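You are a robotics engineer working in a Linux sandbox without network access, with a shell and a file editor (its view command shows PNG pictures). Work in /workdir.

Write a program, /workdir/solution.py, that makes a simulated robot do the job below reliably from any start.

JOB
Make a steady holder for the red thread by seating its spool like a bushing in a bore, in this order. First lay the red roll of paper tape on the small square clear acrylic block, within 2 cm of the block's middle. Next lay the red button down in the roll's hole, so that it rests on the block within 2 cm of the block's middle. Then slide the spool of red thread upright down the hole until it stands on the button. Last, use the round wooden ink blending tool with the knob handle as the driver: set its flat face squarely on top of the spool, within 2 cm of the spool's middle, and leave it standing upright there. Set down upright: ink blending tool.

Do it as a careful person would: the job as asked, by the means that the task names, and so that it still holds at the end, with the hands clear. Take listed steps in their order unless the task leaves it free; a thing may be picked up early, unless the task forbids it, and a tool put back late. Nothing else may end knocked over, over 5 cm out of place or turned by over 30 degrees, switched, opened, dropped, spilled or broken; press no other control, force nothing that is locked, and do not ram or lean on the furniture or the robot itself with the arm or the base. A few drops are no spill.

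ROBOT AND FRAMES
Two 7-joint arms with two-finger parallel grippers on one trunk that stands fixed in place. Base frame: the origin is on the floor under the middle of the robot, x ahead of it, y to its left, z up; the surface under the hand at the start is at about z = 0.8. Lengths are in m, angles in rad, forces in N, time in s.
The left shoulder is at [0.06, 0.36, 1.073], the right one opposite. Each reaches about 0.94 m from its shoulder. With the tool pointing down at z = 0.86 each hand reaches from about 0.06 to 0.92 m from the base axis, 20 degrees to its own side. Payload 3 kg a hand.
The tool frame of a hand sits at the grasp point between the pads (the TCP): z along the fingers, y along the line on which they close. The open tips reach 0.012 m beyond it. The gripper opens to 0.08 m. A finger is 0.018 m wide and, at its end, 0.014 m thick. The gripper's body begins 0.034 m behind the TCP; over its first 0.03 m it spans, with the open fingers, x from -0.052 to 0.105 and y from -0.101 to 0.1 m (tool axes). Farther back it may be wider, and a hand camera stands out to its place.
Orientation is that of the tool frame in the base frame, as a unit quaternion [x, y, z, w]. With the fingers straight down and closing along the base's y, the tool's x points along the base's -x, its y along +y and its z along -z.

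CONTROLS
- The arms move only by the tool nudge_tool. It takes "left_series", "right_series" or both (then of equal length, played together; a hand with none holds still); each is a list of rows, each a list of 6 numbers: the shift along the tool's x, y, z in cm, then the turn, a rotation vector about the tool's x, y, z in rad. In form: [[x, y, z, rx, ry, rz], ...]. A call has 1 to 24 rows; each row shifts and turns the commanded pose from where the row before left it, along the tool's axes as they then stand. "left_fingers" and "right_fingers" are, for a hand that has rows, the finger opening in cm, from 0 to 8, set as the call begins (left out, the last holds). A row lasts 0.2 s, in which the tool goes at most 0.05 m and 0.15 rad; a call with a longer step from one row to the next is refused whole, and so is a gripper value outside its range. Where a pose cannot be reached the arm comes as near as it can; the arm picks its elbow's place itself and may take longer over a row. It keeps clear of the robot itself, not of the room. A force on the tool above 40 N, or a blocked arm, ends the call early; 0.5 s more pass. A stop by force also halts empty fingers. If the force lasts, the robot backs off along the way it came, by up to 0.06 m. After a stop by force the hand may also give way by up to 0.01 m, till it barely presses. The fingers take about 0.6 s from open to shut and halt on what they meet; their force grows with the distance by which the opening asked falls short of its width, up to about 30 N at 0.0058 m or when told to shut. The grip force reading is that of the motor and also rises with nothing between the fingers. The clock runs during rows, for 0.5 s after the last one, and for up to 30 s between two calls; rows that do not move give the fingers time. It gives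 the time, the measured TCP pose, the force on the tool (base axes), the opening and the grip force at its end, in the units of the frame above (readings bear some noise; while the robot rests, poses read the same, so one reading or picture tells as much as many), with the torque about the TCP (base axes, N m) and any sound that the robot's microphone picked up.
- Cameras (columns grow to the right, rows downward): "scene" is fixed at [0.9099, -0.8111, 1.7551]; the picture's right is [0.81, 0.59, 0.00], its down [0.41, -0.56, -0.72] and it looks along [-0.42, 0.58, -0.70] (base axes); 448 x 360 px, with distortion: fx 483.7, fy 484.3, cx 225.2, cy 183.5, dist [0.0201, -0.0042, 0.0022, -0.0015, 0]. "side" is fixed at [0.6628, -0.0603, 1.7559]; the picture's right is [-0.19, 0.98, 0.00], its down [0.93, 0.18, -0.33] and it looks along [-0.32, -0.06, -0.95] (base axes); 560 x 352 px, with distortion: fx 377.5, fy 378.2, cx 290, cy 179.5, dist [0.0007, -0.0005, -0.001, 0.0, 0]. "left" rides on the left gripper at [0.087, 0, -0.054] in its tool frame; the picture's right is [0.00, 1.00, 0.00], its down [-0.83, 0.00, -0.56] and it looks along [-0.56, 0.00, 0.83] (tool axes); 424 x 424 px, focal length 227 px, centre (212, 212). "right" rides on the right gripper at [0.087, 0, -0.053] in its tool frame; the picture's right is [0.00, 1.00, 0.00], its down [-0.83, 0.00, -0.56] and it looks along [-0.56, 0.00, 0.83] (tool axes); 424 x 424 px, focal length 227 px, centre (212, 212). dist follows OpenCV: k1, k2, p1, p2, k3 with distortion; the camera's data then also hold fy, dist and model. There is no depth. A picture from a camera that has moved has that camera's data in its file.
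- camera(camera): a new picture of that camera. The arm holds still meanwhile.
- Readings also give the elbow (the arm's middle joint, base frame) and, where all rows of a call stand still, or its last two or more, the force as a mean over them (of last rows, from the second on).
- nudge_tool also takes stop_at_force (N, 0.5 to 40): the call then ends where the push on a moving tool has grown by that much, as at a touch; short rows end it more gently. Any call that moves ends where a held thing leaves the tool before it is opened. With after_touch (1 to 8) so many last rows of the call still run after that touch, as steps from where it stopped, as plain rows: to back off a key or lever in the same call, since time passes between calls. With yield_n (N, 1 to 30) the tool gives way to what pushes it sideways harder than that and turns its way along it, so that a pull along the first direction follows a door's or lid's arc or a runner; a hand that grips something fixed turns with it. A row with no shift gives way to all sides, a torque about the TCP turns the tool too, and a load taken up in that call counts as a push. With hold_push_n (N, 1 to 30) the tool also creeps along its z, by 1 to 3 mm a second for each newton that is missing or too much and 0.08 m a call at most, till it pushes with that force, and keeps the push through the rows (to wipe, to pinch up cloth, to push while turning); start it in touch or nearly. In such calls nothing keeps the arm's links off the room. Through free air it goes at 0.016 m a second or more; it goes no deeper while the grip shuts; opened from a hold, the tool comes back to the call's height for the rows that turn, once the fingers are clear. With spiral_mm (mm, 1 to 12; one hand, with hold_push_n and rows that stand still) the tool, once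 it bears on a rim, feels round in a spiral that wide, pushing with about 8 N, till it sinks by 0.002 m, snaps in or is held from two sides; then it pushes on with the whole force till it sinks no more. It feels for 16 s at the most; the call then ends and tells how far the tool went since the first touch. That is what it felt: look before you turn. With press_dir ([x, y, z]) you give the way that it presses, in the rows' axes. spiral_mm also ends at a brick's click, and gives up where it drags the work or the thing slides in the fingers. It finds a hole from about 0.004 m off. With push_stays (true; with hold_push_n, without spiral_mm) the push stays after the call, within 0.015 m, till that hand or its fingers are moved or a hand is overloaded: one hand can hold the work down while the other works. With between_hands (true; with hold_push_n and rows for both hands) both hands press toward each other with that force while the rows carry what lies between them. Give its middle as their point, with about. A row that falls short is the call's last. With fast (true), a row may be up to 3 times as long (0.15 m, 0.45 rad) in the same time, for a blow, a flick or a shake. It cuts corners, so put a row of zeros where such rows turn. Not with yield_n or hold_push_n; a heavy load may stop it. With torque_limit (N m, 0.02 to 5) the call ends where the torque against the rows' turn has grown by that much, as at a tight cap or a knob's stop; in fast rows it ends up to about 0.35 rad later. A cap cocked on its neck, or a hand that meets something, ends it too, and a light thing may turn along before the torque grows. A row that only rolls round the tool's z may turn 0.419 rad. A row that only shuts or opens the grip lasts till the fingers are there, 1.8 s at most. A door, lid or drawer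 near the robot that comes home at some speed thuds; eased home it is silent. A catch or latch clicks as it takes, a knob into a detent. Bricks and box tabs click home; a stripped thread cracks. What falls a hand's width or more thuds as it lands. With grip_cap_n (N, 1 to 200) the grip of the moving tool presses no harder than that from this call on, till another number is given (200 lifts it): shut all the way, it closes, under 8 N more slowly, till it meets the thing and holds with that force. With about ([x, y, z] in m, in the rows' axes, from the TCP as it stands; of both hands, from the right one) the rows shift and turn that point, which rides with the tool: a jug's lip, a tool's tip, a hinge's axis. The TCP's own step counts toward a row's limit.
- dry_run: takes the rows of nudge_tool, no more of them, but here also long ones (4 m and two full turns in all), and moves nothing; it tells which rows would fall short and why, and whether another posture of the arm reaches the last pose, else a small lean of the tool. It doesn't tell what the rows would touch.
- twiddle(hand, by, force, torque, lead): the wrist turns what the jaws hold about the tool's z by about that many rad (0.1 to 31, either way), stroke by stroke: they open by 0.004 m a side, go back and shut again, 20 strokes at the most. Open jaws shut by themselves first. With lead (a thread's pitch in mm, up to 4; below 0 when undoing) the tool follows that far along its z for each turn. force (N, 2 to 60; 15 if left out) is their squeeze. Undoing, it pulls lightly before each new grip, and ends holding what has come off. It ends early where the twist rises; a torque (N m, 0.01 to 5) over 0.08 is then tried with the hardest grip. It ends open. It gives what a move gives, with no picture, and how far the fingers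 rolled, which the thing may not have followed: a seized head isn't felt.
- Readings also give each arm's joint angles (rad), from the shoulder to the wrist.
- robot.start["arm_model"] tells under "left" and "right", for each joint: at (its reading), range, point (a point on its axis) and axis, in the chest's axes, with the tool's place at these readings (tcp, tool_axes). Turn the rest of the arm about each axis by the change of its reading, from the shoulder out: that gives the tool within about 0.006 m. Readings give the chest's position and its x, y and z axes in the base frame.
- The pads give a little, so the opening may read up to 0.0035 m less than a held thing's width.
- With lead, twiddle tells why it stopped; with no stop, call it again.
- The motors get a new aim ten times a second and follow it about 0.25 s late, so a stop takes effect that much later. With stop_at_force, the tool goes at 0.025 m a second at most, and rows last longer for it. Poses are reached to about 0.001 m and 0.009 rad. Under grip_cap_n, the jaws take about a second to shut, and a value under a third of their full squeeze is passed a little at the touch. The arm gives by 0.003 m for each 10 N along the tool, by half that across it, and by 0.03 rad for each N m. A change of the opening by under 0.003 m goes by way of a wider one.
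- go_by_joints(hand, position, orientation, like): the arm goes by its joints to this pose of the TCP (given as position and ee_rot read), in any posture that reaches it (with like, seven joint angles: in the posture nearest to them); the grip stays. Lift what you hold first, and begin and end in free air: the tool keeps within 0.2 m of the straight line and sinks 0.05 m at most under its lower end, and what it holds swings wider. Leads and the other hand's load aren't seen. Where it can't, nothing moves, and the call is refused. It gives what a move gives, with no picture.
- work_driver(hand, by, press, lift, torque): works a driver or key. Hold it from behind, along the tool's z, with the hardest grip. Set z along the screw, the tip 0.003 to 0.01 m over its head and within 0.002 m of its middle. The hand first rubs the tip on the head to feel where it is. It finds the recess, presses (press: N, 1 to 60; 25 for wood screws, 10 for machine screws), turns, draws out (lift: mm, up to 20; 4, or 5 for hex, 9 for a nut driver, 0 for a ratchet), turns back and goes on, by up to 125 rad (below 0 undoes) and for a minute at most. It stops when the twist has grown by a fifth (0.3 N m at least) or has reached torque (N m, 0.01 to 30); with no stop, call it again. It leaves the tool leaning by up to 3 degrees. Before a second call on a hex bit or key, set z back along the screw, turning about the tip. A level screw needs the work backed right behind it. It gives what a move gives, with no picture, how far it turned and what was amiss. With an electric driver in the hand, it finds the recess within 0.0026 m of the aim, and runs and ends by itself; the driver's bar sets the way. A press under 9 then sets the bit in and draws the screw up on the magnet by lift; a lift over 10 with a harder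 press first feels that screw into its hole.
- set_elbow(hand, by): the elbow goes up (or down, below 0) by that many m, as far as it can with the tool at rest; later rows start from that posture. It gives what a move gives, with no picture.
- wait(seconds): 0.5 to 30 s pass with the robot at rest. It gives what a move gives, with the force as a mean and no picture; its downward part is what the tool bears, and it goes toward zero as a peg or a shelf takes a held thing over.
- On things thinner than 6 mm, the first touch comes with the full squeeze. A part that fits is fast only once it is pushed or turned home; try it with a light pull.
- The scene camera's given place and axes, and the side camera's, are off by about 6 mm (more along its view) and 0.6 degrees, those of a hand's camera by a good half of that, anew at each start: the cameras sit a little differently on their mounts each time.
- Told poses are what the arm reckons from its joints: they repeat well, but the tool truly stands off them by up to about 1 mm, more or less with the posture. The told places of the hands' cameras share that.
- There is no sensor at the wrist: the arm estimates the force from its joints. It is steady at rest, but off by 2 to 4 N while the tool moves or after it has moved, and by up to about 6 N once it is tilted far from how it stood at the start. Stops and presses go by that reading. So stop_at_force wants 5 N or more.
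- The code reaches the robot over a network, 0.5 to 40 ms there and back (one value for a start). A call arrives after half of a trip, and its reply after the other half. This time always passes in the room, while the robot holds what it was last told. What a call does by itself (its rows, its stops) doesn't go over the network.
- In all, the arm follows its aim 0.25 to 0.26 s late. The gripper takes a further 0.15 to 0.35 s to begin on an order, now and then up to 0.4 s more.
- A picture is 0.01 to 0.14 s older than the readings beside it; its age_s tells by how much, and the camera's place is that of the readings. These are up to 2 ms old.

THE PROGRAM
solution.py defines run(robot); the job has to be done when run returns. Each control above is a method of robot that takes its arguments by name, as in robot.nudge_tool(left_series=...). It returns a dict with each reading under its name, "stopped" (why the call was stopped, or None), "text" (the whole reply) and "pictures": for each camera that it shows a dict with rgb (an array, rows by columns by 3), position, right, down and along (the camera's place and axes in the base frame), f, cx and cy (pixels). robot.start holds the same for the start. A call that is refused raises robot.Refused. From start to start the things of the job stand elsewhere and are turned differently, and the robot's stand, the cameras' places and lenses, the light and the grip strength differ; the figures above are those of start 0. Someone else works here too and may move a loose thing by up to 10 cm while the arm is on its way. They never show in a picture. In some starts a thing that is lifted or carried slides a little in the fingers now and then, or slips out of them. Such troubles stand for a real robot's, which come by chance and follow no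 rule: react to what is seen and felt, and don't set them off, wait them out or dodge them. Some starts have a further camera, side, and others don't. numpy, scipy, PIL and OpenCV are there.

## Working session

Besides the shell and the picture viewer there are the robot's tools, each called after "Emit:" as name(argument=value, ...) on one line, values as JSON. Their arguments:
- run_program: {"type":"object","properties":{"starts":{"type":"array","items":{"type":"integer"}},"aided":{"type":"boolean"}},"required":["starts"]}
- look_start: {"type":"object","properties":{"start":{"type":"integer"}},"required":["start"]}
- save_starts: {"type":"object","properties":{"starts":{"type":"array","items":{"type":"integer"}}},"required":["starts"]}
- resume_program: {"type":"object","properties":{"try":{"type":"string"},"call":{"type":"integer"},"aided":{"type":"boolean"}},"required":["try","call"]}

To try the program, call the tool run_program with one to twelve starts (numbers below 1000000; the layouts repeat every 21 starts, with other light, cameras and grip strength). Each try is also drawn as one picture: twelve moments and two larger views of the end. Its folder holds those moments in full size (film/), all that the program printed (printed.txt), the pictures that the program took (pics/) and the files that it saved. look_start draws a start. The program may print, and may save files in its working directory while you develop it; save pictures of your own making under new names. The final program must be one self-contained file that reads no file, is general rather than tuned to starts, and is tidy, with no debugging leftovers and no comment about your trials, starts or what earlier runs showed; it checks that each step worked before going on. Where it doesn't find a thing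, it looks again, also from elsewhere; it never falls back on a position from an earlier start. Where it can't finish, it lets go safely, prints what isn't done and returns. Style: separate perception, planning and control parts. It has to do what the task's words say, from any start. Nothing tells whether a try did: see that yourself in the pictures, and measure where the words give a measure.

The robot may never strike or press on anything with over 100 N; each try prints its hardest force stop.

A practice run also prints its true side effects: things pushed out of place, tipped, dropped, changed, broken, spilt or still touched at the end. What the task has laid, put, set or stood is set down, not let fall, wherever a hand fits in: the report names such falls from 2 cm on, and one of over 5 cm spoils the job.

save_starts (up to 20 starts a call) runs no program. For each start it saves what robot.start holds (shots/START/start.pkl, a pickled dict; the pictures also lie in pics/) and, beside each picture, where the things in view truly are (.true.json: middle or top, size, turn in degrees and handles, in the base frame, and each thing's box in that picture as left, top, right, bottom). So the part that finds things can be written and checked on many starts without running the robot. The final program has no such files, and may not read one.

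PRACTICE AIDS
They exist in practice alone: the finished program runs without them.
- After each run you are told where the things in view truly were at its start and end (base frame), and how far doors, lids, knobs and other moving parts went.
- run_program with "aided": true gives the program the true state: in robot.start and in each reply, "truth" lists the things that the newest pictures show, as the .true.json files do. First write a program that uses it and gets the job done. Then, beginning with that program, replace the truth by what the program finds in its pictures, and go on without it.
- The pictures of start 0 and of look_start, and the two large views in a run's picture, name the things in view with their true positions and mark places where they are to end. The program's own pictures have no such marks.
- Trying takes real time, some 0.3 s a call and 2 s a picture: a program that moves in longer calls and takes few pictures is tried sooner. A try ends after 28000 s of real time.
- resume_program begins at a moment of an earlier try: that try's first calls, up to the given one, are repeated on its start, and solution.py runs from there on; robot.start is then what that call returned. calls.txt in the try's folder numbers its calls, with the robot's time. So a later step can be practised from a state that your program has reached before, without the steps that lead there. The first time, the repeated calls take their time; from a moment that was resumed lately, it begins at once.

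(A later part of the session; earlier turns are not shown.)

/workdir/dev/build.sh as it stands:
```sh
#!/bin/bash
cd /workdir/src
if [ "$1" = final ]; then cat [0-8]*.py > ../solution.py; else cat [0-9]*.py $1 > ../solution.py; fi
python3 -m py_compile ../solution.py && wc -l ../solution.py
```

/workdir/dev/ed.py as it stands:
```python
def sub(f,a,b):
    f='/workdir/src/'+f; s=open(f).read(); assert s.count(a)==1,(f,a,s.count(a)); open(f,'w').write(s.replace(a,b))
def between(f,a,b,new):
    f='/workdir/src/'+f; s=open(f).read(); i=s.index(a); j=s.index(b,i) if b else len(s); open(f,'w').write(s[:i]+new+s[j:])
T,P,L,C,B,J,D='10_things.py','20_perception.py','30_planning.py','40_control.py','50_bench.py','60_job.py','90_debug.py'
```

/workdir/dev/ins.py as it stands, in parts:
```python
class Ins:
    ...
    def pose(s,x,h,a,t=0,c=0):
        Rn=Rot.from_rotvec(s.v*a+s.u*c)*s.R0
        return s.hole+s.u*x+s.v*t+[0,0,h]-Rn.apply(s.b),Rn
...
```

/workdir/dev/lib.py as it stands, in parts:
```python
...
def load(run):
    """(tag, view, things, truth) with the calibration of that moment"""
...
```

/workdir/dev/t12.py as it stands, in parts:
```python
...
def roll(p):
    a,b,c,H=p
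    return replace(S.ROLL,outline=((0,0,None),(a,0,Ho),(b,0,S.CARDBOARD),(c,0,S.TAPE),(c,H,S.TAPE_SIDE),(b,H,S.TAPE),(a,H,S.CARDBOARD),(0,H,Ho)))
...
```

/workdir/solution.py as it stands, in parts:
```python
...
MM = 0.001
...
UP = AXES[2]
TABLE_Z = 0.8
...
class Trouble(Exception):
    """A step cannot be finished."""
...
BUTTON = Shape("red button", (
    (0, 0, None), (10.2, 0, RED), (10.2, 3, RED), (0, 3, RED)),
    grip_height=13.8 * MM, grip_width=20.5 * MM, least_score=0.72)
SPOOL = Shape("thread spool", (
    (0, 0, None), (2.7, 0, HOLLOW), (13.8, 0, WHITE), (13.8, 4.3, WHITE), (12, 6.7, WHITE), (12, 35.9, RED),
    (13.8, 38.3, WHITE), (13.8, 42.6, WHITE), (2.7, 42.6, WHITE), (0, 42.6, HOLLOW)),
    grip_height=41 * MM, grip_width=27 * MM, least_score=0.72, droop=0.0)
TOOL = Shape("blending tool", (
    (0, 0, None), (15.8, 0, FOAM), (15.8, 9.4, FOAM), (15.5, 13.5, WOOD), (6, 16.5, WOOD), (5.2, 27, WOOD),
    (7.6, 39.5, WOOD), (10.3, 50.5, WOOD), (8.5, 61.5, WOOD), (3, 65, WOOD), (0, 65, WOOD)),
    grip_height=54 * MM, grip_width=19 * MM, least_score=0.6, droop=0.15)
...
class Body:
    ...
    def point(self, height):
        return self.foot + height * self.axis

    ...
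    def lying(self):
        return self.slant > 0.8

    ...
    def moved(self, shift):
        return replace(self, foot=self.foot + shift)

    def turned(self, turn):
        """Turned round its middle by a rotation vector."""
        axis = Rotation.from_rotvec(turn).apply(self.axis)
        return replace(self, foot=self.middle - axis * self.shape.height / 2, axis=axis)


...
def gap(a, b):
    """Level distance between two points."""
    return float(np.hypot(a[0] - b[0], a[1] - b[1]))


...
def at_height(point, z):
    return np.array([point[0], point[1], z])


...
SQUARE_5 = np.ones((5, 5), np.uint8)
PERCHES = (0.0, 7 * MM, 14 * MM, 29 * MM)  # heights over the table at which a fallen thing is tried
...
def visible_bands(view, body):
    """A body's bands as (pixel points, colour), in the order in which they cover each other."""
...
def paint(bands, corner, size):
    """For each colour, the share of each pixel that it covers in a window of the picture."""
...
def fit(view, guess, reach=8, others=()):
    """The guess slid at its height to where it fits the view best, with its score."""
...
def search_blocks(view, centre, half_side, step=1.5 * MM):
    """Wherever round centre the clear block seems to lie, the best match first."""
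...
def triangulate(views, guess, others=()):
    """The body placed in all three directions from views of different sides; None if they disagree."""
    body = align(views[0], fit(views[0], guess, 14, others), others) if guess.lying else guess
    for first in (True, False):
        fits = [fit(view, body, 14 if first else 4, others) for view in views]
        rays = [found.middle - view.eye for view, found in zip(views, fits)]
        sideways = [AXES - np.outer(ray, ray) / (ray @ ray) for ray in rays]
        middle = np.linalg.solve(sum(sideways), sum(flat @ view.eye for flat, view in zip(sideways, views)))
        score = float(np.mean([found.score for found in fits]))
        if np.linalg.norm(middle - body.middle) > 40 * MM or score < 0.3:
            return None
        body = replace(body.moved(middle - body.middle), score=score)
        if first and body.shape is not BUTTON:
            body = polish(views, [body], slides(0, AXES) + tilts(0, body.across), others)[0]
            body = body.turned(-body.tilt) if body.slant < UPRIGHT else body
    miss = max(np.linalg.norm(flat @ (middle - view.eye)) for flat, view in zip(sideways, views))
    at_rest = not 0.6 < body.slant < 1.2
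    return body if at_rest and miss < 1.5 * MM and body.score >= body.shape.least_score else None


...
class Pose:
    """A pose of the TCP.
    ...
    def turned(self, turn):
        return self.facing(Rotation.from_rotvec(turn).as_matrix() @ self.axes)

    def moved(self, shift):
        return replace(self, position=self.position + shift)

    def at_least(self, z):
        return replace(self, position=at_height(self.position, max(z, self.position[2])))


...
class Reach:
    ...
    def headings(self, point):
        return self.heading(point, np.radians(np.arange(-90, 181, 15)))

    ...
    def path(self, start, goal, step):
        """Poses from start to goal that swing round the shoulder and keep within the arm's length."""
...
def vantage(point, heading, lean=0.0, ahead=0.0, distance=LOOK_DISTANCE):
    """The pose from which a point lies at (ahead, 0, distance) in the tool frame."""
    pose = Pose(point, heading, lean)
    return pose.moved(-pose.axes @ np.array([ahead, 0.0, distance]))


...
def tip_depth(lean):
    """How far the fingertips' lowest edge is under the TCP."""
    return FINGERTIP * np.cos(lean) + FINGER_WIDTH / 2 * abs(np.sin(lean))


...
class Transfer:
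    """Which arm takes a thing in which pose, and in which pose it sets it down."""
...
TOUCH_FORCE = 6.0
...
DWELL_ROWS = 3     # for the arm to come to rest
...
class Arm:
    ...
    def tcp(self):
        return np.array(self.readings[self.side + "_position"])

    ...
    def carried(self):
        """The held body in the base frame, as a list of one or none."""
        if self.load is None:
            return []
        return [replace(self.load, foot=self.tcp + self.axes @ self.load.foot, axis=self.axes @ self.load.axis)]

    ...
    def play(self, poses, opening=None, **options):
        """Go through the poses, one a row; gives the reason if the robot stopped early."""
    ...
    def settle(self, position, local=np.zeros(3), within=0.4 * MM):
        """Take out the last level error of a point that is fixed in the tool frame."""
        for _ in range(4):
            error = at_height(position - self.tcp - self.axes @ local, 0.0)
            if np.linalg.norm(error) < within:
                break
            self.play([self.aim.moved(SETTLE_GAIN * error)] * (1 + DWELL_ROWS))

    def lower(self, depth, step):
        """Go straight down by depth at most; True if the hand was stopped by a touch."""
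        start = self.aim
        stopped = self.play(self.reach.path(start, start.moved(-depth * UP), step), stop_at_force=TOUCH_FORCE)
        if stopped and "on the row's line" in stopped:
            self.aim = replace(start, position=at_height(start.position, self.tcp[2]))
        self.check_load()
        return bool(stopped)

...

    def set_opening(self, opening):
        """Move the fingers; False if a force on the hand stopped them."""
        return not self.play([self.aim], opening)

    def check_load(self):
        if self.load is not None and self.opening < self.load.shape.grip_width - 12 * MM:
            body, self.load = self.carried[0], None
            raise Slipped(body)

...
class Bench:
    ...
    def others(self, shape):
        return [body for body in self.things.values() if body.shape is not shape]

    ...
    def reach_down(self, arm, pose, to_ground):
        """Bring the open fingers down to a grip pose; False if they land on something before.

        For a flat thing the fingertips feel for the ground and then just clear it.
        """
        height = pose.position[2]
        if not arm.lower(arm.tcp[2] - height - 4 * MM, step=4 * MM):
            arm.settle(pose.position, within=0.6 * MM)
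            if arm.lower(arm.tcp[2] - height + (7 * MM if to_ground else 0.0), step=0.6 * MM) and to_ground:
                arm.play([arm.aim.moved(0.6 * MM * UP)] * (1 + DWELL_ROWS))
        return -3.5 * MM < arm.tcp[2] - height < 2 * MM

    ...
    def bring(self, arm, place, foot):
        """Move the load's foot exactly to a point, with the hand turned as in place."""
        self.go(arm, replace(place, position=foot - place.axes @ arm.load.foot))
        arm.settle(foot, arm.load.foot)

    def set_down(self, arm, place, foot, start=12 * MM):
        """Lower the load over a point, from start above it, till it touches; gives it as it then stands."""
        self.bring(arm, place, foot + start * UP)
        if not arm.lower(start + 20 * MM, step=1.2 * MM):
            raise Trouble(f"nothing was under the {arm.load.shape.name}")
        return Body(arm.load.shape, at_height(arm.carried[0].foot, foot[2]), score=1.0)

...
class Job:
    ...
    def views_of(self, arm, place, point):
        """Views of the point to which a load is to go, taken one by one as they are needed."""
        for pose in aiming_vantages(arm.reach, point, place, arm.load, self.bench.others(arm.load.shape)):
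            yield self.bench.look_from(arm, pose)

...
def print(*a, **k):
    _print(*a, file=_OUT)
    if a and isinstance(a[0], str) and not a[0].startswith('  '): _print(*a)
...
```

```bash
cd /workdir; for s in 20 14; do echo "=== $s"; n=$(grep -n "> check_button" runs/041_start$s/debug.txt | head -1 | cut -d: -f1); sed -n "$n,\$p" runs/041_start$s/debug.txt | grep "TRUE \(spool\|tool\|roll\)\|^Trouble\|> grasp\|> set_down\|> measure\|fit_stack\|plan_righting" | cut -c1-150 | sed 's/, \[view.*//' | head -75; done
```

```text
=== 20
  > measure [thread spool[466.3, 256.7, 800.0]s0.99
  > grasp True 
      TRUE spool [ 0.629 -0.11   0.851] 0
  > set_down thread spool[664.2, -62.1, 829.0]s1.00 
      TRUE spool [ 0.662 -0.059  0.85 ] 11
  > measure [thread spool[664.1, -62.0, 829.1]ax[-0.127, 0.142, 0.982]s0.99
  > measure [blending tool[374.7, 41.2, 798.7]s0.82
  > grasp True 
      TRUE tool [ 0.625 -0.105  0.863] 0
  > set_down blending tool[660.2, -57.1, 870.9]s1.00 
      TRUE spool [ 0.641 -0.016  0.825] 180
      TRUE tool [0.606 0.02  0.817] 98
  > measure [None
  > measure [None
Trouble: the thread spool does not stand where it was set
  > measure [None
Trouble: the thread spool does not stand where it was set
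  > measure [thread spool[641.0, -17.0, 804.3]s0.93
  > grasp True 
      TRUE spool [ 0.629 -0.109  0.851] 180
  > set_down thread spool[662.9, -61.2, 829.0]s1.00 
      TRUE roll [ 0.663 -0.061  0.822] 0
      TRUE spool [ 0.663 -0.061  0.85 ] 180
  > measure [thread spool[663.2, -60.8, 828.9]s0.99
  > fit_stack [tape roll[663.2, -60.4, 814.0]s0.92, thread spool[663.3, -60.8, 829.1]ax[-0.004, 0.008, 1.0]s0.99] 
  > plan_righting [left pose[590.8, 32.4, 822.7]h-0.90l-0.26 pose[374.7, 41.2, 854.0]h-3.59l1.25, blending tool[624.1, -9.3, 824.7]ax[-0.617, 0.773, -
  > measure [blending tool[625.8, -4.7, 821.3]ax[-0.632, 0.763, -0.135]s0.95
  > plan_righting [left pose[591.7, 36.5, 819.8]h-0.88l-0.26 pose[374.7, 41.2, 854.0]h-3.59l1.25, blending tool[625.8, -4.7, 821.3]ax[-0.632, 0.763, -
  > grasp True 
  > set_down blending tool[375.2, 41.9, 800.0]s1.00 
      TRUE tool [0.375 0.042 0.832] 0
  > measure [blending tool[374.9, 41.5, 798.6]s0.81
  > grasp True 
      TRUE tool [ 0.629 -0.109  0.864] 1
  > set_down blending tool[662.9, -61.1, 871.7]s1.00 
      TRUE roll [ 0.664 -0.061  0.822] 0
      TRUE spool [ 0.664 -0.061  0.85 ] 179
      TRUE tool [ 0.664 -0.061  0.904] 1
  > measure [blending tool[663.6, -60.7, 872.6]s0.98
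=== 14
  > measure [thread spool[495.7, 61.7, 800.6]s0.94
  > grasp True 
      TRUE spool [0.581 0.042 0.852] 0
  > set_down thread spool[611.8, -11.4, 828.4]s1.00 
      TRUE spool [ 0.615 -0.008  0.85 ] 10
  > measure [thread spool[612.3, -11.5, 828.4]ax[0.107, 0.137, 0.985]s0.99
  > measure [blending tool[382.6, 67.9, 800.4]s0.84
  > grasp True 
      TRUE tool [0.584 0.047 0.863] 1
  > set_down blending tool[616.5, -5.0, 870.3]s1.00 
      TRUE roll [ 0.613 -0.011  0.822] 0
      TRUE spool [0.651 0.019 0.826] 180
      TRUE tool [0.664 0.07  0.817] 99
  > measure [None
  > measure [None
Trouble: the thread spool does not stand where it was set
  > measure [thread spool[611.7, -11.0, 847.1]s0.82
  > fit_stack [tape roll[612.7, -10.8, 813.4]s0.95, thread spool[608.9, -5.5, 846.8]ax[0.068, -0.118, 0.991]s0.82] 
Trouble: the thread spool does not stand upright in the middle of the roll's hole
  > measure [thread spool[610.1, -2.9, 852.6]ax[0.097, -0.122, 0.988]s0.85
  > grasp False 
  > measure [thread spool[610.3, -3.7, 855.1]ax[0.098, -0.101, 0.99]s0.84
  > grasp False 
  > measure [thread spool[610.2, -3.7, 855.6]ax[0.1, -0.098, 0.99]s0.85
  > grasp False 
  > measure [thread spool[611.6, -2.6, 855.2]ax[0.125, -0.086, 0.988]s0.85
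  > grasp False 
  > measure [thread spool[612.2, -3.3, 855.4]ax[0.127, -0.057, 0.99]s0.85
  > grasp False 
  > measure [thread spool[613.0, -3.8, 855.2]ax[0.132, -0.035, 0.991]s0.85
  > grasp False 
  > measure [thread spool[613.9, -3.5, 854.3]ax[0.15, -0.026, 0.988]s0.84
  > grasp False 
  > measure [thread spool[617.2, -4.5, 851.3]ax[0.164, 0.052, 0.985]s0.83
  > grasp False 
  > measure [None
  > measure [thread spool[651.0, 19.5, 804.4]s0.97
  > grasp False 
      TRUE tool [0.665 0.07  0.817] 98
  > measure [thread spool[650.8, 19.7, 804.6]s0.97
  > grasp False 
      TRUE spool [0.651 0.02  0.826] 180
  > measure [thread spool[651.2, 19.5, 804.6]s0.97
  > grasp False 
Trouble: the thread spool could not be picked up
  > measure [thread spool[651.2, 19.6, 803.9]s0.97
  > grasp False 
  > measure [thread spool[651.2, 19.6, 804.2]s0.97
  > grasp False 
  > measure [thread spool[651.2, 19.9, 804.5]s0.97
  > grasp False 
  > measure [thread spool[651.5, 19.7, 804.5]s0.97
  > grasp False 
      TRUE roll [ 0.613 -0.01   0.822] 0
      TRUE spool [0.652 0.02  0.826] 180
  > measure [thread spool[651.3, 19.9, 804.6]s0.97
  > grasp False 
  > measure [thread spool[651.5, 19.8, 804.4]s0.97
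  > grasp True 
      TRUE spool [0.58  0.041 0.851] 179
      TRUE tool [0.666 0.071 0.817] 98
  > set_down thread spool[613.4, -9.7, 828.4]s1.00 
      TRUE roll [ 0.613 -0.011  0.822] 0
      TRUE spool [ 0.613 -0.011  0.85 ] 179
      TRUE tool [0.667 0.071 0.817] 98
  > measure [thread spool[612.8, -11.0, 829.0]s0.99
  > fit_stack [tape roll[612.7, -10.8, 813.4]s0.95, thread spool[613.0, -11.0, 829.0]ax[-0.009, 0.004, 1.0]s0.99] 
  > plan_righting [left pose[687.1, 82.6, 815.7]h-2.52l-0.26 pose[382.6, 67.9, 854.0]h-3.14l1.25, blending tool[643.8, 51.4, 817.7]ax[0.803, 0.577, -0
  > measure [blending tool[640.5, 51.3, 821.3]ax[0.793, 0.592, -0.143]s0.94
  > plan_righting [left pose[683.3, 83.3, 819.6]h-2.50l-0.26 pose[382.6, 67.9, 854.0]h-3.14l1.25, blending tool[640.5, 51.3, 821.3]ax[0.793, 0.592, -0
  > grasp True 
  > set_down blending tool[383.0, 67.2, 800.0]s1.00 
      TRUE tool [0.383 0.068 0.832] 0
  > measure [blending tool[383.0, 67.3, 800.4]s0.81
  > grasp True 
```

```bash
cd /workdir; n=$(grep -n "measure \[thread spool\[651.0, 19.5" runs/041_start14/debug.txt | head -1 | cut -d: -f1); sed -n "$n,$((n+42))p" runs/041_start14/debug.txt | cut -c1-200; n=$(grep -n "measure \[thread spool\[651.5, 19.8, 804.4" runs/041_start14/debug.txt | head -1 | cut -d: -f1); sed -n "$n,$((n+12))p" runs/041_start14/debug.txt | cut -c1-200
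```

```text
  > measure [thread spool[651.0, 19.5, 804.4]s0.97, [view, view]] 
  > plan_transfer right pose[651.0, 19.5, 845.4]h0.57l0.00 pose[612.7, -10.8, 869.4]h2.13l0.00 
    328 fetch/grasp r rows 16 t 629.9 p [0.6507, 0.0211, 0.8916] F [-0.2, -0.9, -1.0] w 0.0429 
    329 fetch/grasp r rows 4 t 631.2 p [0.6505, 0.0213, 0.8704] F [1.1, -1.6, -0.9] w 0.0429 
    330 grasp/settle r rows 4 t 632.5 p [0.6511, 0.0196, 0.8704] F [1.3, -1.7, -1.1] w 0.0429 
    331 pic 98
    332 reach_down/lower r rows 6 t 634.3 p [0.651, 0.02, 0.8494] F [-0.2, 0.2, -0.5] w 0.0429 
    333 reach_down/lower r rows 7 t 636.3 p [0.651, 0.0203, 0.8483] F [-0.7, -1.3, 1.9] w 0.0429 stopped in row 7 (right hand): the force on the tool changed by as much as was asked; the commanded pos
  > reach_down False 
    334 let_go/set_opening r rows 1 t 637.0 p [0.651, 0.0203, 0.8483] F [-1.0, -1.5, 1.9] w 0.0429 
    335 grasp/let_go r rows 4 t 638.3 p [0.6511, 0.0198, 0.8906] F [-0.4, -0.8, -0.2] w 0.0429 
  > let_go None 
  > grasp False 
  > whereabouts thread spool[651.0, 19.5, 804.4]s0.97 
  > plan_transfer right pose[651.0, 19.5, 845.4]h0.57l0.00 pose[612.7, -10.8, 869.4]h2.13l0.00 
    336 fetch/measure r rows 4 t 639.9 p [0.6499, 0.0209, 0.9319] F [0.2, -1.7, 0.8] w 0.0801 
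    337 pic 99
      TRUE tool [0.665 0.07  0.817] 98
    338 fetch/measure r rows 16 t 643.6 p [0.6504, 0.0212, 0.9318] F [-0.1, -2.9, 2.9] w 0.0801 
    339 pic 100
  > triangulate thread spool[650.8, 19.7, 804.6]s0.97 
  > measure [thread spool[650.8, 19.7, 804.6]s0.97, [view, view]] 
  > plan_transfer right pose[650.8, 19.7, 845.6]h0.57l0.00 pose[612.7, -10.8, 869.4]h2.13l0.00 
    340 fetch/grasp r rows 16 t 647.7 p [0.6505, 0.021, 0.8899] F [0.5, -0.3, 1.3] w 0.0429 
    341 fetch/grasp r rows 4 t 649.0 p [0.6507, 0.0211, 0.8693] F [0.6, -0.3, 0.4] w 0.0429 
    342 grasp/settle r rows 4 t 650.4 p [0.6502, 0.0203, 0.8694] F [0.1, -0.5, -0.9] w 0.0429 
    343 grasp/settle r rows 4 t 651.7 p [0.651, 0.0197, 0.8693] F [0.0, -1.2, -1.4] w 0.0429 
    344 pic 101
    345 reach_down/lower r rows 5 t 653.3 p [0.6511, 0.0197, 0.8503] F [1.0, -1.5, 0.0] w 0.0429 
    346 reach_down/lower r rows 8 t 655.4 p [0.6508, 0.0201, 0.8481] F [-0.2, -2.0, 2.3] w 0.0429 stopped in row 8 (right hand): the force on the tool changed by as much as was asked; the commanded po
  > reach_down False 
    347 let_go/set_opening r rows 1 t 656.1 p [0.6508, 0.0201, 0.8481] F [-0.3, -2.3, 2.0] w 0.0429 
    348 grasp/let_go r rows 4 t 657.4 p [0.6505, 0.02, 0.8903] F [0.2, -1.4, -0.6] w 0.0429 
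  > let_go None 
  > grasp False 
  > whereabouts thread spool[650.8, 19.7, 804.6]s0.97 
  > plan_transfer right pose[650.8, 19.7, 845.6]h0.57l0.00 pose[612.7, -10.8, 869.4]h2.13l0.00 
    349 fetch/measure r rows 4 t 659.0 p [0.6511, 0.021, 0.9324] F [0.4, -1.6, 1.1] w 0.0801 
    350 pic 102
      TRUE spool [0.651 0.02  0.826] 180
    351 fetch/measure r rows 16 t 662.8 p [0.6504, 0.0209, 0.9323] F [0.7, -0.9, -0.5] w 0.0801 
    352 pic 103
  > triangulate thread spool[651.2, 19.5, 804.6]s0.97 
  > measure [thread spool[651.5, 19.8, 804.4]s0.97, [view, view]] 
  > plan_transfer right pose[651.5, 19.8, 845.4]h0.57l0.00 pose[612.7, -10.8, 869.4]h2.13l0.00 
    432 fetch/grasp r rows 16 t 783.1 p [0.6506, 0.0211, 0.8909] F [-0.5, -1.2, 1.1] w 0.0429 
    433 fetch/grasp r rows 4 t 784.4 p [0.6507, 0.0214, 0.8699] F [1.1, -0.5, 0.8] w 0.0429 
    434 grasp/settle r rows 4 t 785.8 p [0.6513, 0.0199, 0.8698] F [0.5, -0.8, 0.7] w 0.0429 
    435 pic 122
    436 reach_down/lower r rows 6 t 787.6 p [0.6514, 0.0198, 0.8488] F [1.6, -0.9, 0.9] w 0.0429 
    437 reach_down/lower r rows 6 t 789.3 p [0.6517, 0.0205, 0.8457] F [1.3, -2.1, 1.7] w 0.0429 
  > reach_down True 
    438 grasp/set_opening r rows 1 t 790.9 p [0.6517, 0.0205, 0.8457] F [1.3, -2.2, 2.1] w 0.0265 
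  > grasp True 
  > fetch [right, pose[612.7, -10.8, 869.4]h2.13l0.00] 
    439 seat_spool/fetch_for r rows 19 t 795.4 p [0.5796, 0.0413, 0.8715] F [2.7, -1.0, 1.3] w 0.0265 
```

```bash
cd /workdir/dev; python3 - <<'E'
from ed import *
between(C,"    def lower(self","    def set_opening(",'''    def lower(self, height, beyond, step):
        """Go straight down to a height of the TCP and at most beyond it; True if a touch stopped the hand.

        The force reading is rough, so a touch that comes early counts only if it comes twice.
        """
        while True:
            start, before = self.aim, self.tcp[2]
            goal = start.moved((height - beyond - before) * UP)
            stopped = self.play(self.reach.path(start, goal, step), stop_at_force=TOUCH_FORCE)
            if stopped and "on the row's line" in stopped:
                self.aim = replace(start, position=at_height(start.position, self.tcp[2]))
            self.check_load()
            if not stopped or self.tcp[2] < height + 1.5 * MM or self.tcp[2] > before - 1 * MM:
                return bool(stopped)

    def touch_down(self, height):
        """Lower the load till it stands, which it should with the TCP at about a height."""
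        if not self.lower(height, beyond=20 * MM, step=1.2 * MM):
            raise Trouble(f"nothing was under the {self.load.shape.name}")

    def hop(self, shift):
        """Lift the load off what it stands on and set it down again a little aside."""
        height, lifted = self.tcp[2], self.aim.moved(2.5 * MM * UP)
        self.play([lifted] * 2 + [lifted.moved(shift)] * DWELL_ROWS)
        self.touch_down(height)

''')
between(B,"        if not arm.lower(arm.tcp[2] - height - 4 * MM","        return -3.5 * MM",'''        if not arm.lower(height + 4 * MM, beyond=0.0, step=4 * MM):
            arm.settle(pose.position, within=0.6 * MM)
            if not to_ground:
                arm.lower(height, beyond=0.0, step=1 * MM)
            elif arm.lower(height, beyond=7 * MM, step=0.6 * MM):
                arm.play([arm.aim.moved(0.6 * MM * UP)] * (1 + DWELL_ROWS))
''')
sub(B,'''        if not arm.lower(start + 20 * MM, step=1.2 * MM):
            raise Trouble(f"nothing was under the {arm.load.shape.name}")
''','''        arm.touch_down(arm.tcp[2] - (arm.carried[0].foot - foot)[2])
''')
sub(P,'''    at_rest = not 0.6 < body.slant < 1.2
    return body if at_rest and miss < 1.5 * MM and body.score >= body.shape.least_score else None
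''','''    return body if may_rest(body) and miss < 1.5 * MM and body.score >= body.shape.least_score else None


def may_rest(body):
    """Whether a thing could stay where it seems to be: neither in the air nor half fallen."""
    highest = TABLE_Z + PERCHES[-1] + (SPOOL.height if body.shape is TOOL else 0.0)
    return body.ground < highest + 5 * MM and not 0.6 < body.slant < 1.2
''')
E
./build.sh final; cd ..; python3 -m pyflakes solution.py 2>&1 | head; python3 - <<'E'
import re,ast
s=open('/workdir/solution.py').read(); t=ast.parse(s)
names=set()
for n in ast.walk(t):
    if isinstance(n,(ast.FunctionDef,ast.ClassDef)): names.add(n.name)
    if isinstance(n,ast.Assign):
        for x in n.targets:
            if isinstance(x,ast.Name) and x.id.isupper(): names.add(x.id)
            if isinstance(x,ast.Attribute): names.add(x.attr)
    if isinstance(n,ast.ImportFrom): names|={a.name for a in n.names}
print('once only:',[n for n in names if len(re.findall(r'\b'+n+r'\b',s))<2])
print('long lines:',[(i+1,len(l)) for i,l in enumerate(s.splitlines()) if len(l)>120])
E
```

```text
1651 ../solution.py
python3.13: No module named pyflakes
once only: ['run']
long lines: [(372, 124), (378, 124), (423, 122), (448, 126), (778, 124), (789, 127), (881, 122), (927, 128), (941, 122), (1063, 129), (1234, 130), (1372, 129), (1518, 121), (1531, 122)]
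```

```bash
cd /workdir; awk 'length>120 {print FILENAME": "$0}' src/[0-8]*.py; cat src/60_job.py | sed -n 1,30p
```

```text
src/20_perception.py:                 taken = cv2.dilate(paint(visible_bands(view, other), self.corner, self.size)[1].sum(axis=2), SQUARE_5) > 0.1
src/20_perception.py:         palette, shares = paint([band for body in stack for band in visible_bands(self.view, body)], self.corner, self.size)
src/20_perception.py:         return float(shared / np.sqrt(np.sum(expected ** 2) * np.sum(found ** 2) + 1e-9) * np.clip(strength / 0.45, 0, 1))
src/20_perception.py:         body = max((fit(view, body.turned(angle * UP), 3, others) for angle in (-step, 0, step)), key=lambda body: body.score)
src/30_planning.py:     poses = (vantage(point, option, lean, ahead, distance).at_least(lowest) for option in [heading, *reach.headings(point)])
src/30_planning.py:             cost = 0.3 * abs(pose.heading - heading) + 3 * abs(lean) + 15 * abs(ahead) + 10 * max(0.0, 0.4 - np.arccos(ray[2]))
src/30_planning.py:     return [pose.at_least(max(floor, *heights[max(0, index - 1):index + 2])) for index, pose in enumerate(poses)] + [goal]
src/30_planning.py:                 plans.append((pick_cost + place_cost + 6 * lean + 0.3 * (side != favourite), Transfer(side, pick, place, foot)))
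src/30_planning.py:         pose = Pose(lying.point(body.shape.grip_height), heading, lean).at_least(body.ground + tip_depth(lean) + 1.2 * MM)
src/40_control.py:             poses = [pose for start, end in zip([self.aim, *waypoints], waypoints) for pose in self.reach.path(start, end, step)]
src/50_bench.py:                 if not any(gap(lead.middle, other.middle) < 15 * MM and other.score > lead.score for other in self.others(shape))]
src/50_bench.py:         if self.reach_down(arm, pose, shape is BUTTON) and arm.set_opening(0.0) and abs(arm.opening - shape.grip_width) < 3 * MM:
src/60_job.py:         sightings = (found for view in self.views_of(arm, place, block) for found in search_blocks(view, block, 15 * MM))
src/60_job.py:         self.bench.bring(arm, place, roll.top + UP * (tip_depth(place.lean) + 1.5 * MM + (place.axes @ arm.load.foot)[2]))


# =====================================================================================
# The job
# =====================================================================================

MOST_TROUBLES = 14
MOST_CORRECTIONS = 12
CENTRED = 0.45 * MM       # how far the spool may be off the middle of the hole by the arm's reckoning
SEEN_CENTRED = 0.9 * MM  # and by a picture
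ON_PLACE = 12 * MM  # how far a thing may be off the middle of what it stands on


@dataclass(frozen=True)
class Step:
    """act brings a thing to its place; check raises Misplaced unless it is there."""
    shape: Shape
    words: str
    act: callable
    check: callable


class Job:
    """The four steps, and what to do when one of them goes wrong."""

    def __init__(self, robot):
        self.bench = Bench(robot)
        self.steps = (Step(ROLL, "lay the tape roll on the block", self.lay_roll, self.check_roll),
                      Step(BUTTON, "lay the red button in the roll's hole", self.lay_button, self.check_button),
                      Step(SPOOL, "slide the spool into the roll's hole", self.seat_spool, self.check_spool),
```

```bash
cd /workdir/dev; python3 - <<'E'
from ed import *
sub(P,'''                taken = cv2.dilate(paint(visible_bands(view, other), self.corner, self.size)[1].sum(axis=2), SQUARE_5) > 0.1
''','''                cover = paint(visible_bands(view, other), self.corner, self.size)[1].sum(axis=2)
                taken = cv2.dilate(cover, SQUARE_5) > 0.1
''')
sub(P,'''        palette, shares = paint([band for body in stack for band in visible_bands(self.view, body)], self.corner, self.size)
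''','''        bands = [band for body in stack for band in visible_bands(self.view, body)]
        palette, shares = paint(bands, self.corner, self.size)
''')
sub(P,'''        return float(shared / np.sqrt(np.sum(expected ** 2) * np.sum(found ** 2) + 1e-9) * np.clip(strength / 0.45, 0, 1))
''','''        likeness = shared / np.sqrt(np.sum(expected ** 2) * np.sum(found ** 2) + 1e-9)
        return float(likeness * np.clip(strength / 0.45, 0, 1))
''')
sub(P,'''        body = max((fit(view, body.turned(angle * UP), 3, others) for angle in (-step, 0, step)), key=lambda body: body.score)
''','''        fits = [fit(view, body.turned(angle * UP), 3, others) for angle in (-step, 0, step)]
        body = max(fits, key=lambda found: found.score)
''')
sub(L,'''    poses = (vantage(point, option, lean, ahead, distance).at_least(lowest) for option in [heading, *reach.headings(point)])
''','''    poses = (vantage(point, option, lean, ahead, distance).at_least(lowest)
             for option in [heading, *reach.headings(point)])
''')
sub(L,'''            cost = 0.3 * abs(pose.heading - heading) + 3 * abs(lean) + 15 * abs(ahead) + 10 * max(0.0, 0.4 - np.arccos(ray[2]))
''','''            too_steep = max(0.0, 0.4 - np.arccos(ray[2]))
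            cost = 0.3 * abs(pose.heading - heading) + 3 * abs(lean) + 15 * abs(ahead) + 10 * too_steep
''')
sub(L,'''    return [pose.at_least(max(floor, *heights[max(0, index - 1):index + 2])) for index, pose in enumerate(poses)] + [goal]
''','''    route = [pose.at_least(max(floor, *heights[max(0, index - 1):index + 2])) for index, pose in enumerate(poses)]
    return route + [goal]
''')
sub(L,'''                plans.append((pick_cost + place_cost + 6 * lean + 0.3 * (side != favourite), Transfer(side, pick, place, foot)))
''','''                cost = pick_cost + place_cost + 6 * lean + 0.3 * (side != favourite)
                plans.append((cost, Transfer(side, pick, place, foot)))
''')
sub(L,'''        pose = Pose(lying.point(body.shape.grip_height), heading, lean).at_least(body.ground + tip_depth(lean) + 1.2 * MM)
''','''        lowest = body.ground + tip_depth(lean) + 1.2 * MM
        pose = Pose(lying.point(body.shape.grip_height), heading, lean).at_least(lowest)
''')
sub(C,'''            poses = [pose for start, end in zip([self.aim, *waypoints], waypoints) for pose in self.reach.path(start, end, step)]
''','''            legs = zip([self.aim, *waypoints], waypoints)
            poses = [pose for start, end in legs for pose in self.reach.path(start, end, step)]
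''')
sub(B,'''                if not any(gap(lead.middle, other.middle) < 15 * MM and other.score > lead.score for other in self.others(shape))]
''','''                if not any(gap(lead.middle, other.middle) < 15 * MM and other.score > lead.score
                           for other in self.others(shape))]
''')
sub(B,'''        if self.reach_down(arm, pose, shape is BUTTON) and arm.set_opening(0.0) and abs(arm.opening - shape.grip_width) < 3 * MM:
''','''        closed = self.reach_down(arm, pose, shape is BUTTON) and arm.set_opening(0.0)
        if closed and abs(arm.opening - shape.grip_width) < 3 * MM:
''')
sub(J,'''        sightings = (found for view in self.views_of(arm, place, block) for found in search_blocks(view, block, 15 * MM))
        if not any(found.score > 0.6 for found in sightings):
''','''        views = self.views_of(arm, place, block)
        if not any(found.score > 0.6 for view in views for found in search_blocks(view, block, 15 * MM)):
''')
sub(J,'''        self.bench.bring(arm, place, roll.top + UP * (tip_depth(place.lean) + 1.5 * MM + (place.axes @ arm.load.foot)[2]))
''','''        over_tips = tip_depth(place.lean) + (place.axes @ arm.load.foot)[2]
        self.bench.bring(arm, place, roll.top + UP * (over_tips + 1.5 * MM))
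''')
sub(J,'''CENTRED = 0.45 * MM       # how far the spool may be off the middle of the hole by the arm's reckoning
SEEN_CENTRED = 0.9 * MM  # and by a picture
ON_PLACE = 12 * MM  # how''','''CENTRED = 0.45 * MM      # how far the spool may be off the middle of the hole by the arm's reckoning
SEEN_CENTRED = 0.9 * MM  # and by a picture
ON_PLACE = 12 * MM       # how''')
E
./build.sh final; awk 'length>120' ../solution.py; python3 -c "import ast;ast.parse(open('/workdir/solution.py').read())"; cp ../solution.py solution_v4.py
```

```text
1664 ../solution.py
```

Emit:
run_program(starts=[105,106,109,110,111,112])

```text
start 105: the program ran to its end; ended at 291 s after 153 calls; force stops 0; side effects: none; picture: runs/042_start105/film.png
truly, at the start (base frame, m): red paper tape roll middle [0.353, -0.225, 0.807], turned -166.0 degrees; small acrylic block middle [0.662, -0.058, 0.809], turned -75.0 degrees; button middle [0.532, -0.38, 0.802], turned 92.0 degrees; thread spool middle [0.443, 0.155, 0.821], turned 37.0 degrees; ink blending tool middle [0.366, 0.137, 0.832], turned 111.0 degrees; large acrylic block middle [0.605, 0.225, 0.806], turned -82.0 degrees; button middle [0.505, -0.25, 0.802], turned -90.0 degrees; white background card middle [0.62, 0.35, 0.8], turned -94.0 degrees; cream note card middle [0.705, 0.225, 0.8], turned -87.0 degrees; fine-tip glue bottle middle [0.505, -0.45, 0.812], turned -90.0 degrees; teal sparkle pen middle [0.577, -0.415, 0.806], turned 92.0 degrees; glue nozzle middle [0.545, -0.45, 0.812], turned -90.0 degrees; noel stamp middle [0.785, 0.32, 0.813], turned -100.0 degrees; blue ink pad lid middle [0.805, 0.225, 0.812], turned -95.0 degrees; silver sparkle pen middle [0.614, -0.418, 0.806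], turned 95.0 degrees; blue ink pad middle [0.805, 0.225, 0.807], turned -95.0 degrees
truly, at the end (base frame, m): red paper tape roll middle [0.663, -0.061, 0.822], turned 133.0 degrees; small acrylic block middle [0.663, -0.058, 0.809], turned -75.0 degrees; button middle [0.663, -0.06, 0.816], turned -149.0 degrees; thread spool middle [0.663, -0.061, 0.85], turned -20.0 degrees; ink blending tool middle [0.663, -0.061, 0.904], turned 169.0 degrees; fine-tip glue bottle middle [0.505, -0.45, 0.812], turned -90.0 degrees; art brush middle [0.565, 0.57, 0.805], turned -88.0 degrees; glue nozzle middle [0.545, -0.45, 0.812], turned -90.0 degrees; medium snowflake die middle [0.595, -0.575, 0.8], turned -90.0 degrees; gold glitter card middle [0.595, -0.68, 0.8], turned -86.0 degrees; die press crank middle [0.697, -0.695, 0.926], turned to 0.0 degrees (shut 0.0, open 1440.0); teal pen cap middle [0.579, -0.47, 0.806], turned 92.0 degrees; red square card middle [0.595, -0.785, 0.8], turned -93.0 degrees; silver pen cap middle [0.619, -0.474, 0.806], turned 95.0 degrees
truly, parts that move: die press crank turns from 0 (shut) to 1440 (open) degrees: 0 at the start, 0 to 0 on the way, 0 at the end
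Not done: the spool does not stand on the button: it stopped in the roll's hole about 11 mm above it and was not forced

start 106: the program ran to its end; ended at 323 s after 169 calls; force stops 0; side effects: none; picture: runs/042_start106/film.png
truly, at the start (base frame, m): red paper tape roll middle [0.504, 0.103, 0.807], turned 57.0 degrees; small acrylic block middle [0.712, -0.058, 0.809], turned -75.0 degrees; button middle [0.538, -0.299, 0.802], turned 146.0 degrees; thread spool middle [0.565, 0.101, 0.821], turned 139.0 degrees; ink blending tool middle [0.43, 0.1, 0.832], turned 153.0 degrees; button middle [0.555, -0.25, 0.802], turned -90.0 degrees; large acrylic block middle [0.655, 0.225, 0.806], turned -82.0 degrees; teal sparkle pen middle [0.627, -0.415, 0.806], turned 92.0 degrees; fine-tip glue bottle middle [0.555, -0.45, 0.812], turned -90.0 degrees; glue nozzle middle [0.595, -0.45, 0.812], turned -90.0 degrees; silver sparkle pen middle [0.664, -0.418, 0.806], turned 95.0 degrees; white background card middle [0.67, 0.35, 0.8], turned -94.0 degrees; cream note card middle [0.755, 0.225, 0.8], turned -87.0 degrees; gold sparkle pen middle [0.701, -0.422, 0.806], turned 98.0 degrees; teal pen cap middle [0.629, -0.47, 0.806], turned 92.0 degrees; wax picker middle [0.735, -0.397, 0.804], turned -3.0 degrees
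truly, at the end (base frame, m): red paper tape roll middle [0.714, -0.062, 0.822], turned 7.0 degrees; small acrylic block middle [0.713, -0.058, 0.809], turned -75.0 degrees; button middle [0.714, -0.061, 0.816], turned -154.0 degrees; thread spool middle [0.714, -0.062, 0.85], turned -179.0 degrees; ink blending tool middle [0.715, -0.062, 0.904], turned -144.0 degrees; fine-tip glue bottle middle [0.555, -0.45, 0.812], turned -90.0 degrees; glue nozzle middle [0.595, -0.45, 0.812], turned -90.0 degrees
Trouble: the red button slipped out of the fingers
Not done: the spool does not stand on the button: it stopped in the roll's hole about 12 mm above it and was not forced

start 109: the program ran to its end; ended at 356 s after 182 calls; force stops 0; side effects: none; picture: runs/042_start109/film.png
truly, at the start (base frame, m): red paper tape roll middle [0.398, 0.093, 0.807], turned 136.0 degrees; small acrylic block middle [0.712, -0.058, 0.809], turned -75.0 degrees; button middle [0.407, -0.238, 0.802], turned -174.0 degrees; thread spool middle [0.533, 0.273, 0.821], turned 40.0 degrees; ink blending tool middle [0.479, 0.078, 0.832], turned -40.0 degrees; white background card middle [0.67, 0.35, 0.8], turned -94.0 degrees; large acrylic block middle [0.655, 0.225, 0.806], turned -82.0 degrees; cream note card middle [0.755, 0.225, 0.8], turned -87.0 degrees; button middle [0.555, -0.25, 0.802], turned -90.0 degrees; art brush middle [0.615, 0.57, 0.805], turned -88.0 degrees; medium silver snowflake middle [0.727, -0.048, 0.804], turned -88.0 degrees; noel stamp middle [0.835, 0.32, 0.813], turned -100.0 degrees; white card panel middle [0.768, -0.055, 0.804], turned -129.0 degrees; grid paper pad middle [0.774, -0.061, 0.802], turned -90.0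 degrees; large silver snowflake middle [0.784, -0.084, 0.804], turned -33.0 degrees; small silver snowflake middle [0.769, -0.017, 0.804], turned -67.0 degrees
truly, at the end (base frame, m): red paper tape roll middle [0.714, -0.06, 0.822], turned 149.0 degrees; small acrylic block middle [0.713, -0.058, 0.809], turned -75.0 degrees; button middle [0.715, -0.061, 0.816], turned -78.0 degrees; thread spool middle [0.714, -0.06, 0.85], turned -73.0 degrees; ink blending tool middle [0.714, -0.059, 0.904], turned 29.0 degrees; fine-tip glue bottle middle [0.555, -0.45, 0.812], turned -90.0 degrees; art brush middle [0.615, 0.57, 0.805], turned -88.0 degrees; glue nozzle middle [0.595, -0.45, 0.812], turned -90.0 degrees
truly, parts that move: star punch button slides from 0 (shut) to 8 (open) mm: -0 at the start, -0 to -0 on the way, -0 at the end
Not done: the spool does not stand on the button: it stopped in the roll's hole about 10 mm above it and was not forced

start 110: the program ran to its end; ended at 768 s after 442 calls; force stops 0; side effects: none; picture: runs/042_start110/film.png
truly, at the start (base frame, m): red paper tape roll middle [0.449, -0.205, 0.807], turned 91.0 degrees; small acrylic block middle [0.612, -0.058, 0.809], turned -75.0 degrees; button middle [0.493, -0.133, 0.802], turned 178.0 degrees; thread spool middle [0.467, 0.376, 0.821], turned -129.0 degrees; ink blending tool middle [0.441, -0.08, 0.832], turned 130.0 degrees; large acrylic block middle [0.555, 0.225, 0.806], turned -82.0 degrees; white background card middle [0.57, 0.35, 0.8], turned -94.0 degrees; button middle [0.455, -0.25, 0.802], turned -90.0 degrees; medium silver snowflake middle [0.627, -0.048, 0.804], turned -88.0 degrees; white card panel middle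 [0.668, -0.055, 0.804], turned -129.0 degrees; large silver snowflake middle [0.684, -0.084, 0.804], turned -33.0 degrees; grid paper pad middle [0.674, -0.061, 0.802], turned -90.0 degrees; cream note card middle [0.655, 0.225, 0.8], turned -87.0 degrees; small silver snowflake middle [0.669, -0.017, 0.804], turned -67.0 degrees; art brush middle [0.515, 0.57, 0.805], turned -88.0 degrees; teal sparkle pen middle [0.527, -0.415, 0.806], turned 92.0 degrees
truly, at the end (base frame, m): red paper tape roll middle [0.615, -0.06, 0.822], turned 53.0 degrees; small acrylic block middle [0.613, -0.058, 0.809], turned -75.0 degrees; button middle [0.614, -0.06, 0.816], turned 129.0 degrees; thread spool middle [0.615, -0.06, 0.85], turned 98.0 degrees; ink blending tool middle [0.615, -0.06, 0.904], turned 52.0 degrees; art brush middle [0.515, 0.57, 0.805], turned -88.0 degrees; fine-tip glue bottle middle [0.455, -0.45, 0.812], turned -90.0 degrees; die press crank middle [0.647, -0.695, 0.926], turned to 0.0 degrees (shut 0.0, open 1440.0); glue nozzle middle [0.495, -0.45, 0.812], turned -90.0 degrees; medium snowflake die middle [0.545, -0.575, 0.8], turned -90.0 degrees; gold glitter card middle [0.545, -0.68, 0.8], turned -86.0 degrees; teal pen cap middle [0.529, -0.47, 0.806], turned 92.0 degrees; red square card middle [0.545, -0.785, 0.8], turned -93.0 degrees; silver pen cap middle [0.569, -0.474, 0.806], turned 95.0 degrees; teal sparkle pen middle [0.527, -0.415, 0.806], turned 92.0 degrees; gold pen cap middle [0.608, -0.477, 0.806], turned 98.0 degrees
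truly, parts that move: third advent drawer slides from 0 (shut) to 92 (open) mm: 0 at the start, 0 to 0 on the way, 0 at the end; second advent drawer slides from 0 (shut) to 92 (open) mm: 0 at the start, 0 to 0 on the way, 0 at the end; star punch button slides from 0 (shut) to 8 (open) mm: -0 at the start, -0 to -0 on the way, -0 at the end; die press crank turns from 0 (shut) to 1440 (open) degrees: 0 at the start, 0 to 0 on the way, 0 at the end
Trouble: the tape roll slipped out of the fingers
Trouble: the red button could not be picked up
Not done: the spool does not stand on the button: it stopped in the roll's hole about 11 mm above it and was not forced

start 111: the program ran to its end; ended at 648 s after 599 calls; force stops 0; side effects: none; picture: runs/042_start111/film.png
truly, at the start (base frame, m): red paper tape roll middle [0.317, -0.061, 0.807], turned 175.0 degrees; small acrylic block middle [0.612, -0.058, 0.809], turned -75.0 degrees; button middle [0.274, -0.264, 0.802], turned 49.0 degrees; thread spool middle [0.362, 0.291, 0.821], turned -41.0 degrees; ink blending tool middle [0.389, 0.189, 0.832], turned 159.0 degrees; large acrylic block middle [0.555, 0.225, 0.806], turned -82.0 degrees; white background card middle [0.57, 0.35, 0.8], turned -94.0 degrees; medium silver snowflake middle [0.627, -0.047, 0.804], turned -88.0 degrees; large silver snowflake middle [0.684, -0.084, 0.804], turned -33.0 degrees; white card panel middle [0.668, -0.055, 0.804], turned -129.0 degrees; grid paper pad middle [0.674, -0.061, 0.802], turned -90.0 degrees; small silver snowflake middle [0.669, -0.017, 0.804], turned -67.0 degrees; cream note card middle [0.655, 0.225, 0.8], turned -87.0 degrees; button middle [0.455, -0.25, 0.802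], turned -90.0 degrees; noel stamp middle [0.735, 0.32, 0.813], turned -100.0 degrees; aqua snowflake middle [0.782, -0.228, 0.817], turned -77.0 degrees
truly, at the end (base frame, m): red paper tape roll middle [0.614, -0.06, 0.822], turned 99.0 degrees; small acrylic block middle [0.612, -0.058, 0.809], turned -75.0 degrees; button middle [0.274, -0.264, 0.802], turned 49.0 degrees; thread spool middle [0.362, 0.291, 0.821], turned -41.0 degrees; ink blending tool middle [0.389, 0.189, 0.832], turned 159.0 degrees; art brush middle [0.515, 0.57, 0.805], turned -88.0 degrees; fine-tip glue bottle middle [0.455, -0.45, 0.812], turned -90.0 degrees; die press crank middle [0.647, -0.695, 0.926], turned to 0.0 degrees (shut 0.0, open 1440.0); glue nozzle middle [0.495, -0.45, 0.812], turned -90.0 degrees; medium snowflake die middle [0.545, -0.575, 0.8], turned -90.0 degrees; gold glitter card middle [0.545, -0.68, 0.8], turned -86.0 degrees; teal pen cap middle [0.529, -0.47, 0.806], turned 92.0 degrees; powdered gift tag middle [0.6, 0.65, 0.8], turned -96.0 degrees; red square card middle [0.545, -0.785, 0.8], turned -93.0 degrees; silver pen cap middle [0.569, -0.474, 0.806], turned 95.0 degrees; teal sparkle pen middle [0.527, -0.414, 0.806], turned 92.0 degrees
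truly, parts that move: third advent drawer slides from 0 (shut) to 92 (open) mm: 0 at the start, 0 to 0 on the way, 0 at the end; second advent drawer slides from 0 (shut) to 92 (open) mm: 0 at the start, 0 to 0 on the way, 0 at the end; die press crank turns from 0 (shut) to 1440 (open) degrees: 0 at the start, 0 to 0 on the way, 0 at the end
Trouble: the left arm cannot reach [ 0.274 -0.263  0.89 ]
Trouble: the left arm cannot reach [ 0.275 -0.267  0.89 ]
Trouble: the left arm cannot reach [ 0.275 -0.264  0.89 ]
Trouble: the left arm cannot reach [ 0.275 -0.264  0.89 ]
Trouble: the left arm cannot reach [ 0.275 -0.265  0.89 ]
Trouble: the left arm cannot reach [ 0.274 -0.264  0.89 ]
Trouble: the left arm cannot reach [ 0.274 -0.265  0.89 ]
Trouble: the left arm cannot reach [ 0.275 -0.26   0.89 ]
Trouble: the left arm cannot reach [ 0.275 -0.258  0.89 ]
Trouble: the left arm cannot reach [ 0.274 -0.264  0.89 ]
Trouble: the left arm cannot reach [ 0.275 -0.266  0.89 ]
Trouble: the left arm cannot reach [ 0.275 -0.264  0.89 ]
Trouble: the left arm cannot reach [ 0.273 -0.26   0.89 ]
Trouble: the left arm cannot reach [ 0.274 -0.268  0.89 ]
Not done: lay the red button in the roll's hole
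Not done: slide the spool into the roll's hole
Not done: stand the blending tool on the spool

start 112: the program ran to its end; ended at 1010 s after 532 calls; force stops 0; side effects: none; picture: runs/042_start112/film.png
truly, at the start (base frame, m): red paper tape roll middle [0.598, 0.025, 0.807], turned 89.0 degrees; small acrylic block middle [0.862, 0.042, 0.809], turned -75.0 degrees; button middle [0.57, -0.231, 0.802], turned 48.0 degrees; thread spool middle [0.627, 0.212, 0.821], turned -163.0 degrees; ink blending tool middle [0.536, 0.088, 0.832], turned -68.0 degrees; button middle [0.705, -0.15, 0.802], turned -90.0 degrees; fine-tip glue bottle middle [0.705, -0.35, 0.812], turned -90.0 degrees; glue nozzle middle [0.745, -0.35, 0.812], turned -90.0 degrees; teal sparkle pen middle [0.777, -0.315, 0.806], turned 92.0 degrees; silver sparkle pen middle [0.814, -0.318, 0.806], turned 95.0 degrees; teal pen cap middle [0.779, -0.37, 0.806], turned 92.0 degrees; gold sparkle pen middle [0.851, -0.322, 0.806], turned 98.0 degrees; large acrylic block middle [0.805, 0.325, 0.806], turned -82.0 degrees; silver pen cap middle [0.819, -0.374, 0.806], turned 95.0 degrees; wax picker middle [0.885, -0.297, 0.804], turned -3.0 degrees; gold pen cap middle [0.858, -0.377, 0.806], turned 98.0 degrees
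truly, at the end (base frame, m): red paper tape roll middle [0.862, 0.041, 0.822], turned -81.0 degrees; small acrylic block middle [0.863, 0.042, 0.809], turned -75.0 degrees; button middle [0.864, 0.039, 0.816], turned -105.0 degrees; thread spool middle [0.862, 0.041, 0.85], turned 10.0 degrees; ink blending tool middle [0.532, 0.083, 0.832], turned 141.0 degrees
Trouble: the thread spool is no longer in its place
Trouble: the thread spool is no longer in its place
Trouble: the thread spool is no longer in its place
Trouble: the thread spool is no longer in its place
Trouble: the thread spool is no longer in its place
Trouble: the thread spool is no longer in its place
Trouble: the thread spool is no longer in its place
Trouble: the thread spool is no longer in its place
Trouble: the thread spool is no longer in its place
Trouble: the thread spool is no longer in its place
Trouble: the thread spool is no longer in its place
Trouble: the thread spool is no longer in its place
Trouble: the thread spool is no longer in its place
Trouble: the thread spool is no longer in its place
Not done: slide the spool into the roll's hole
Not done: stand the blending tool on the spool
```

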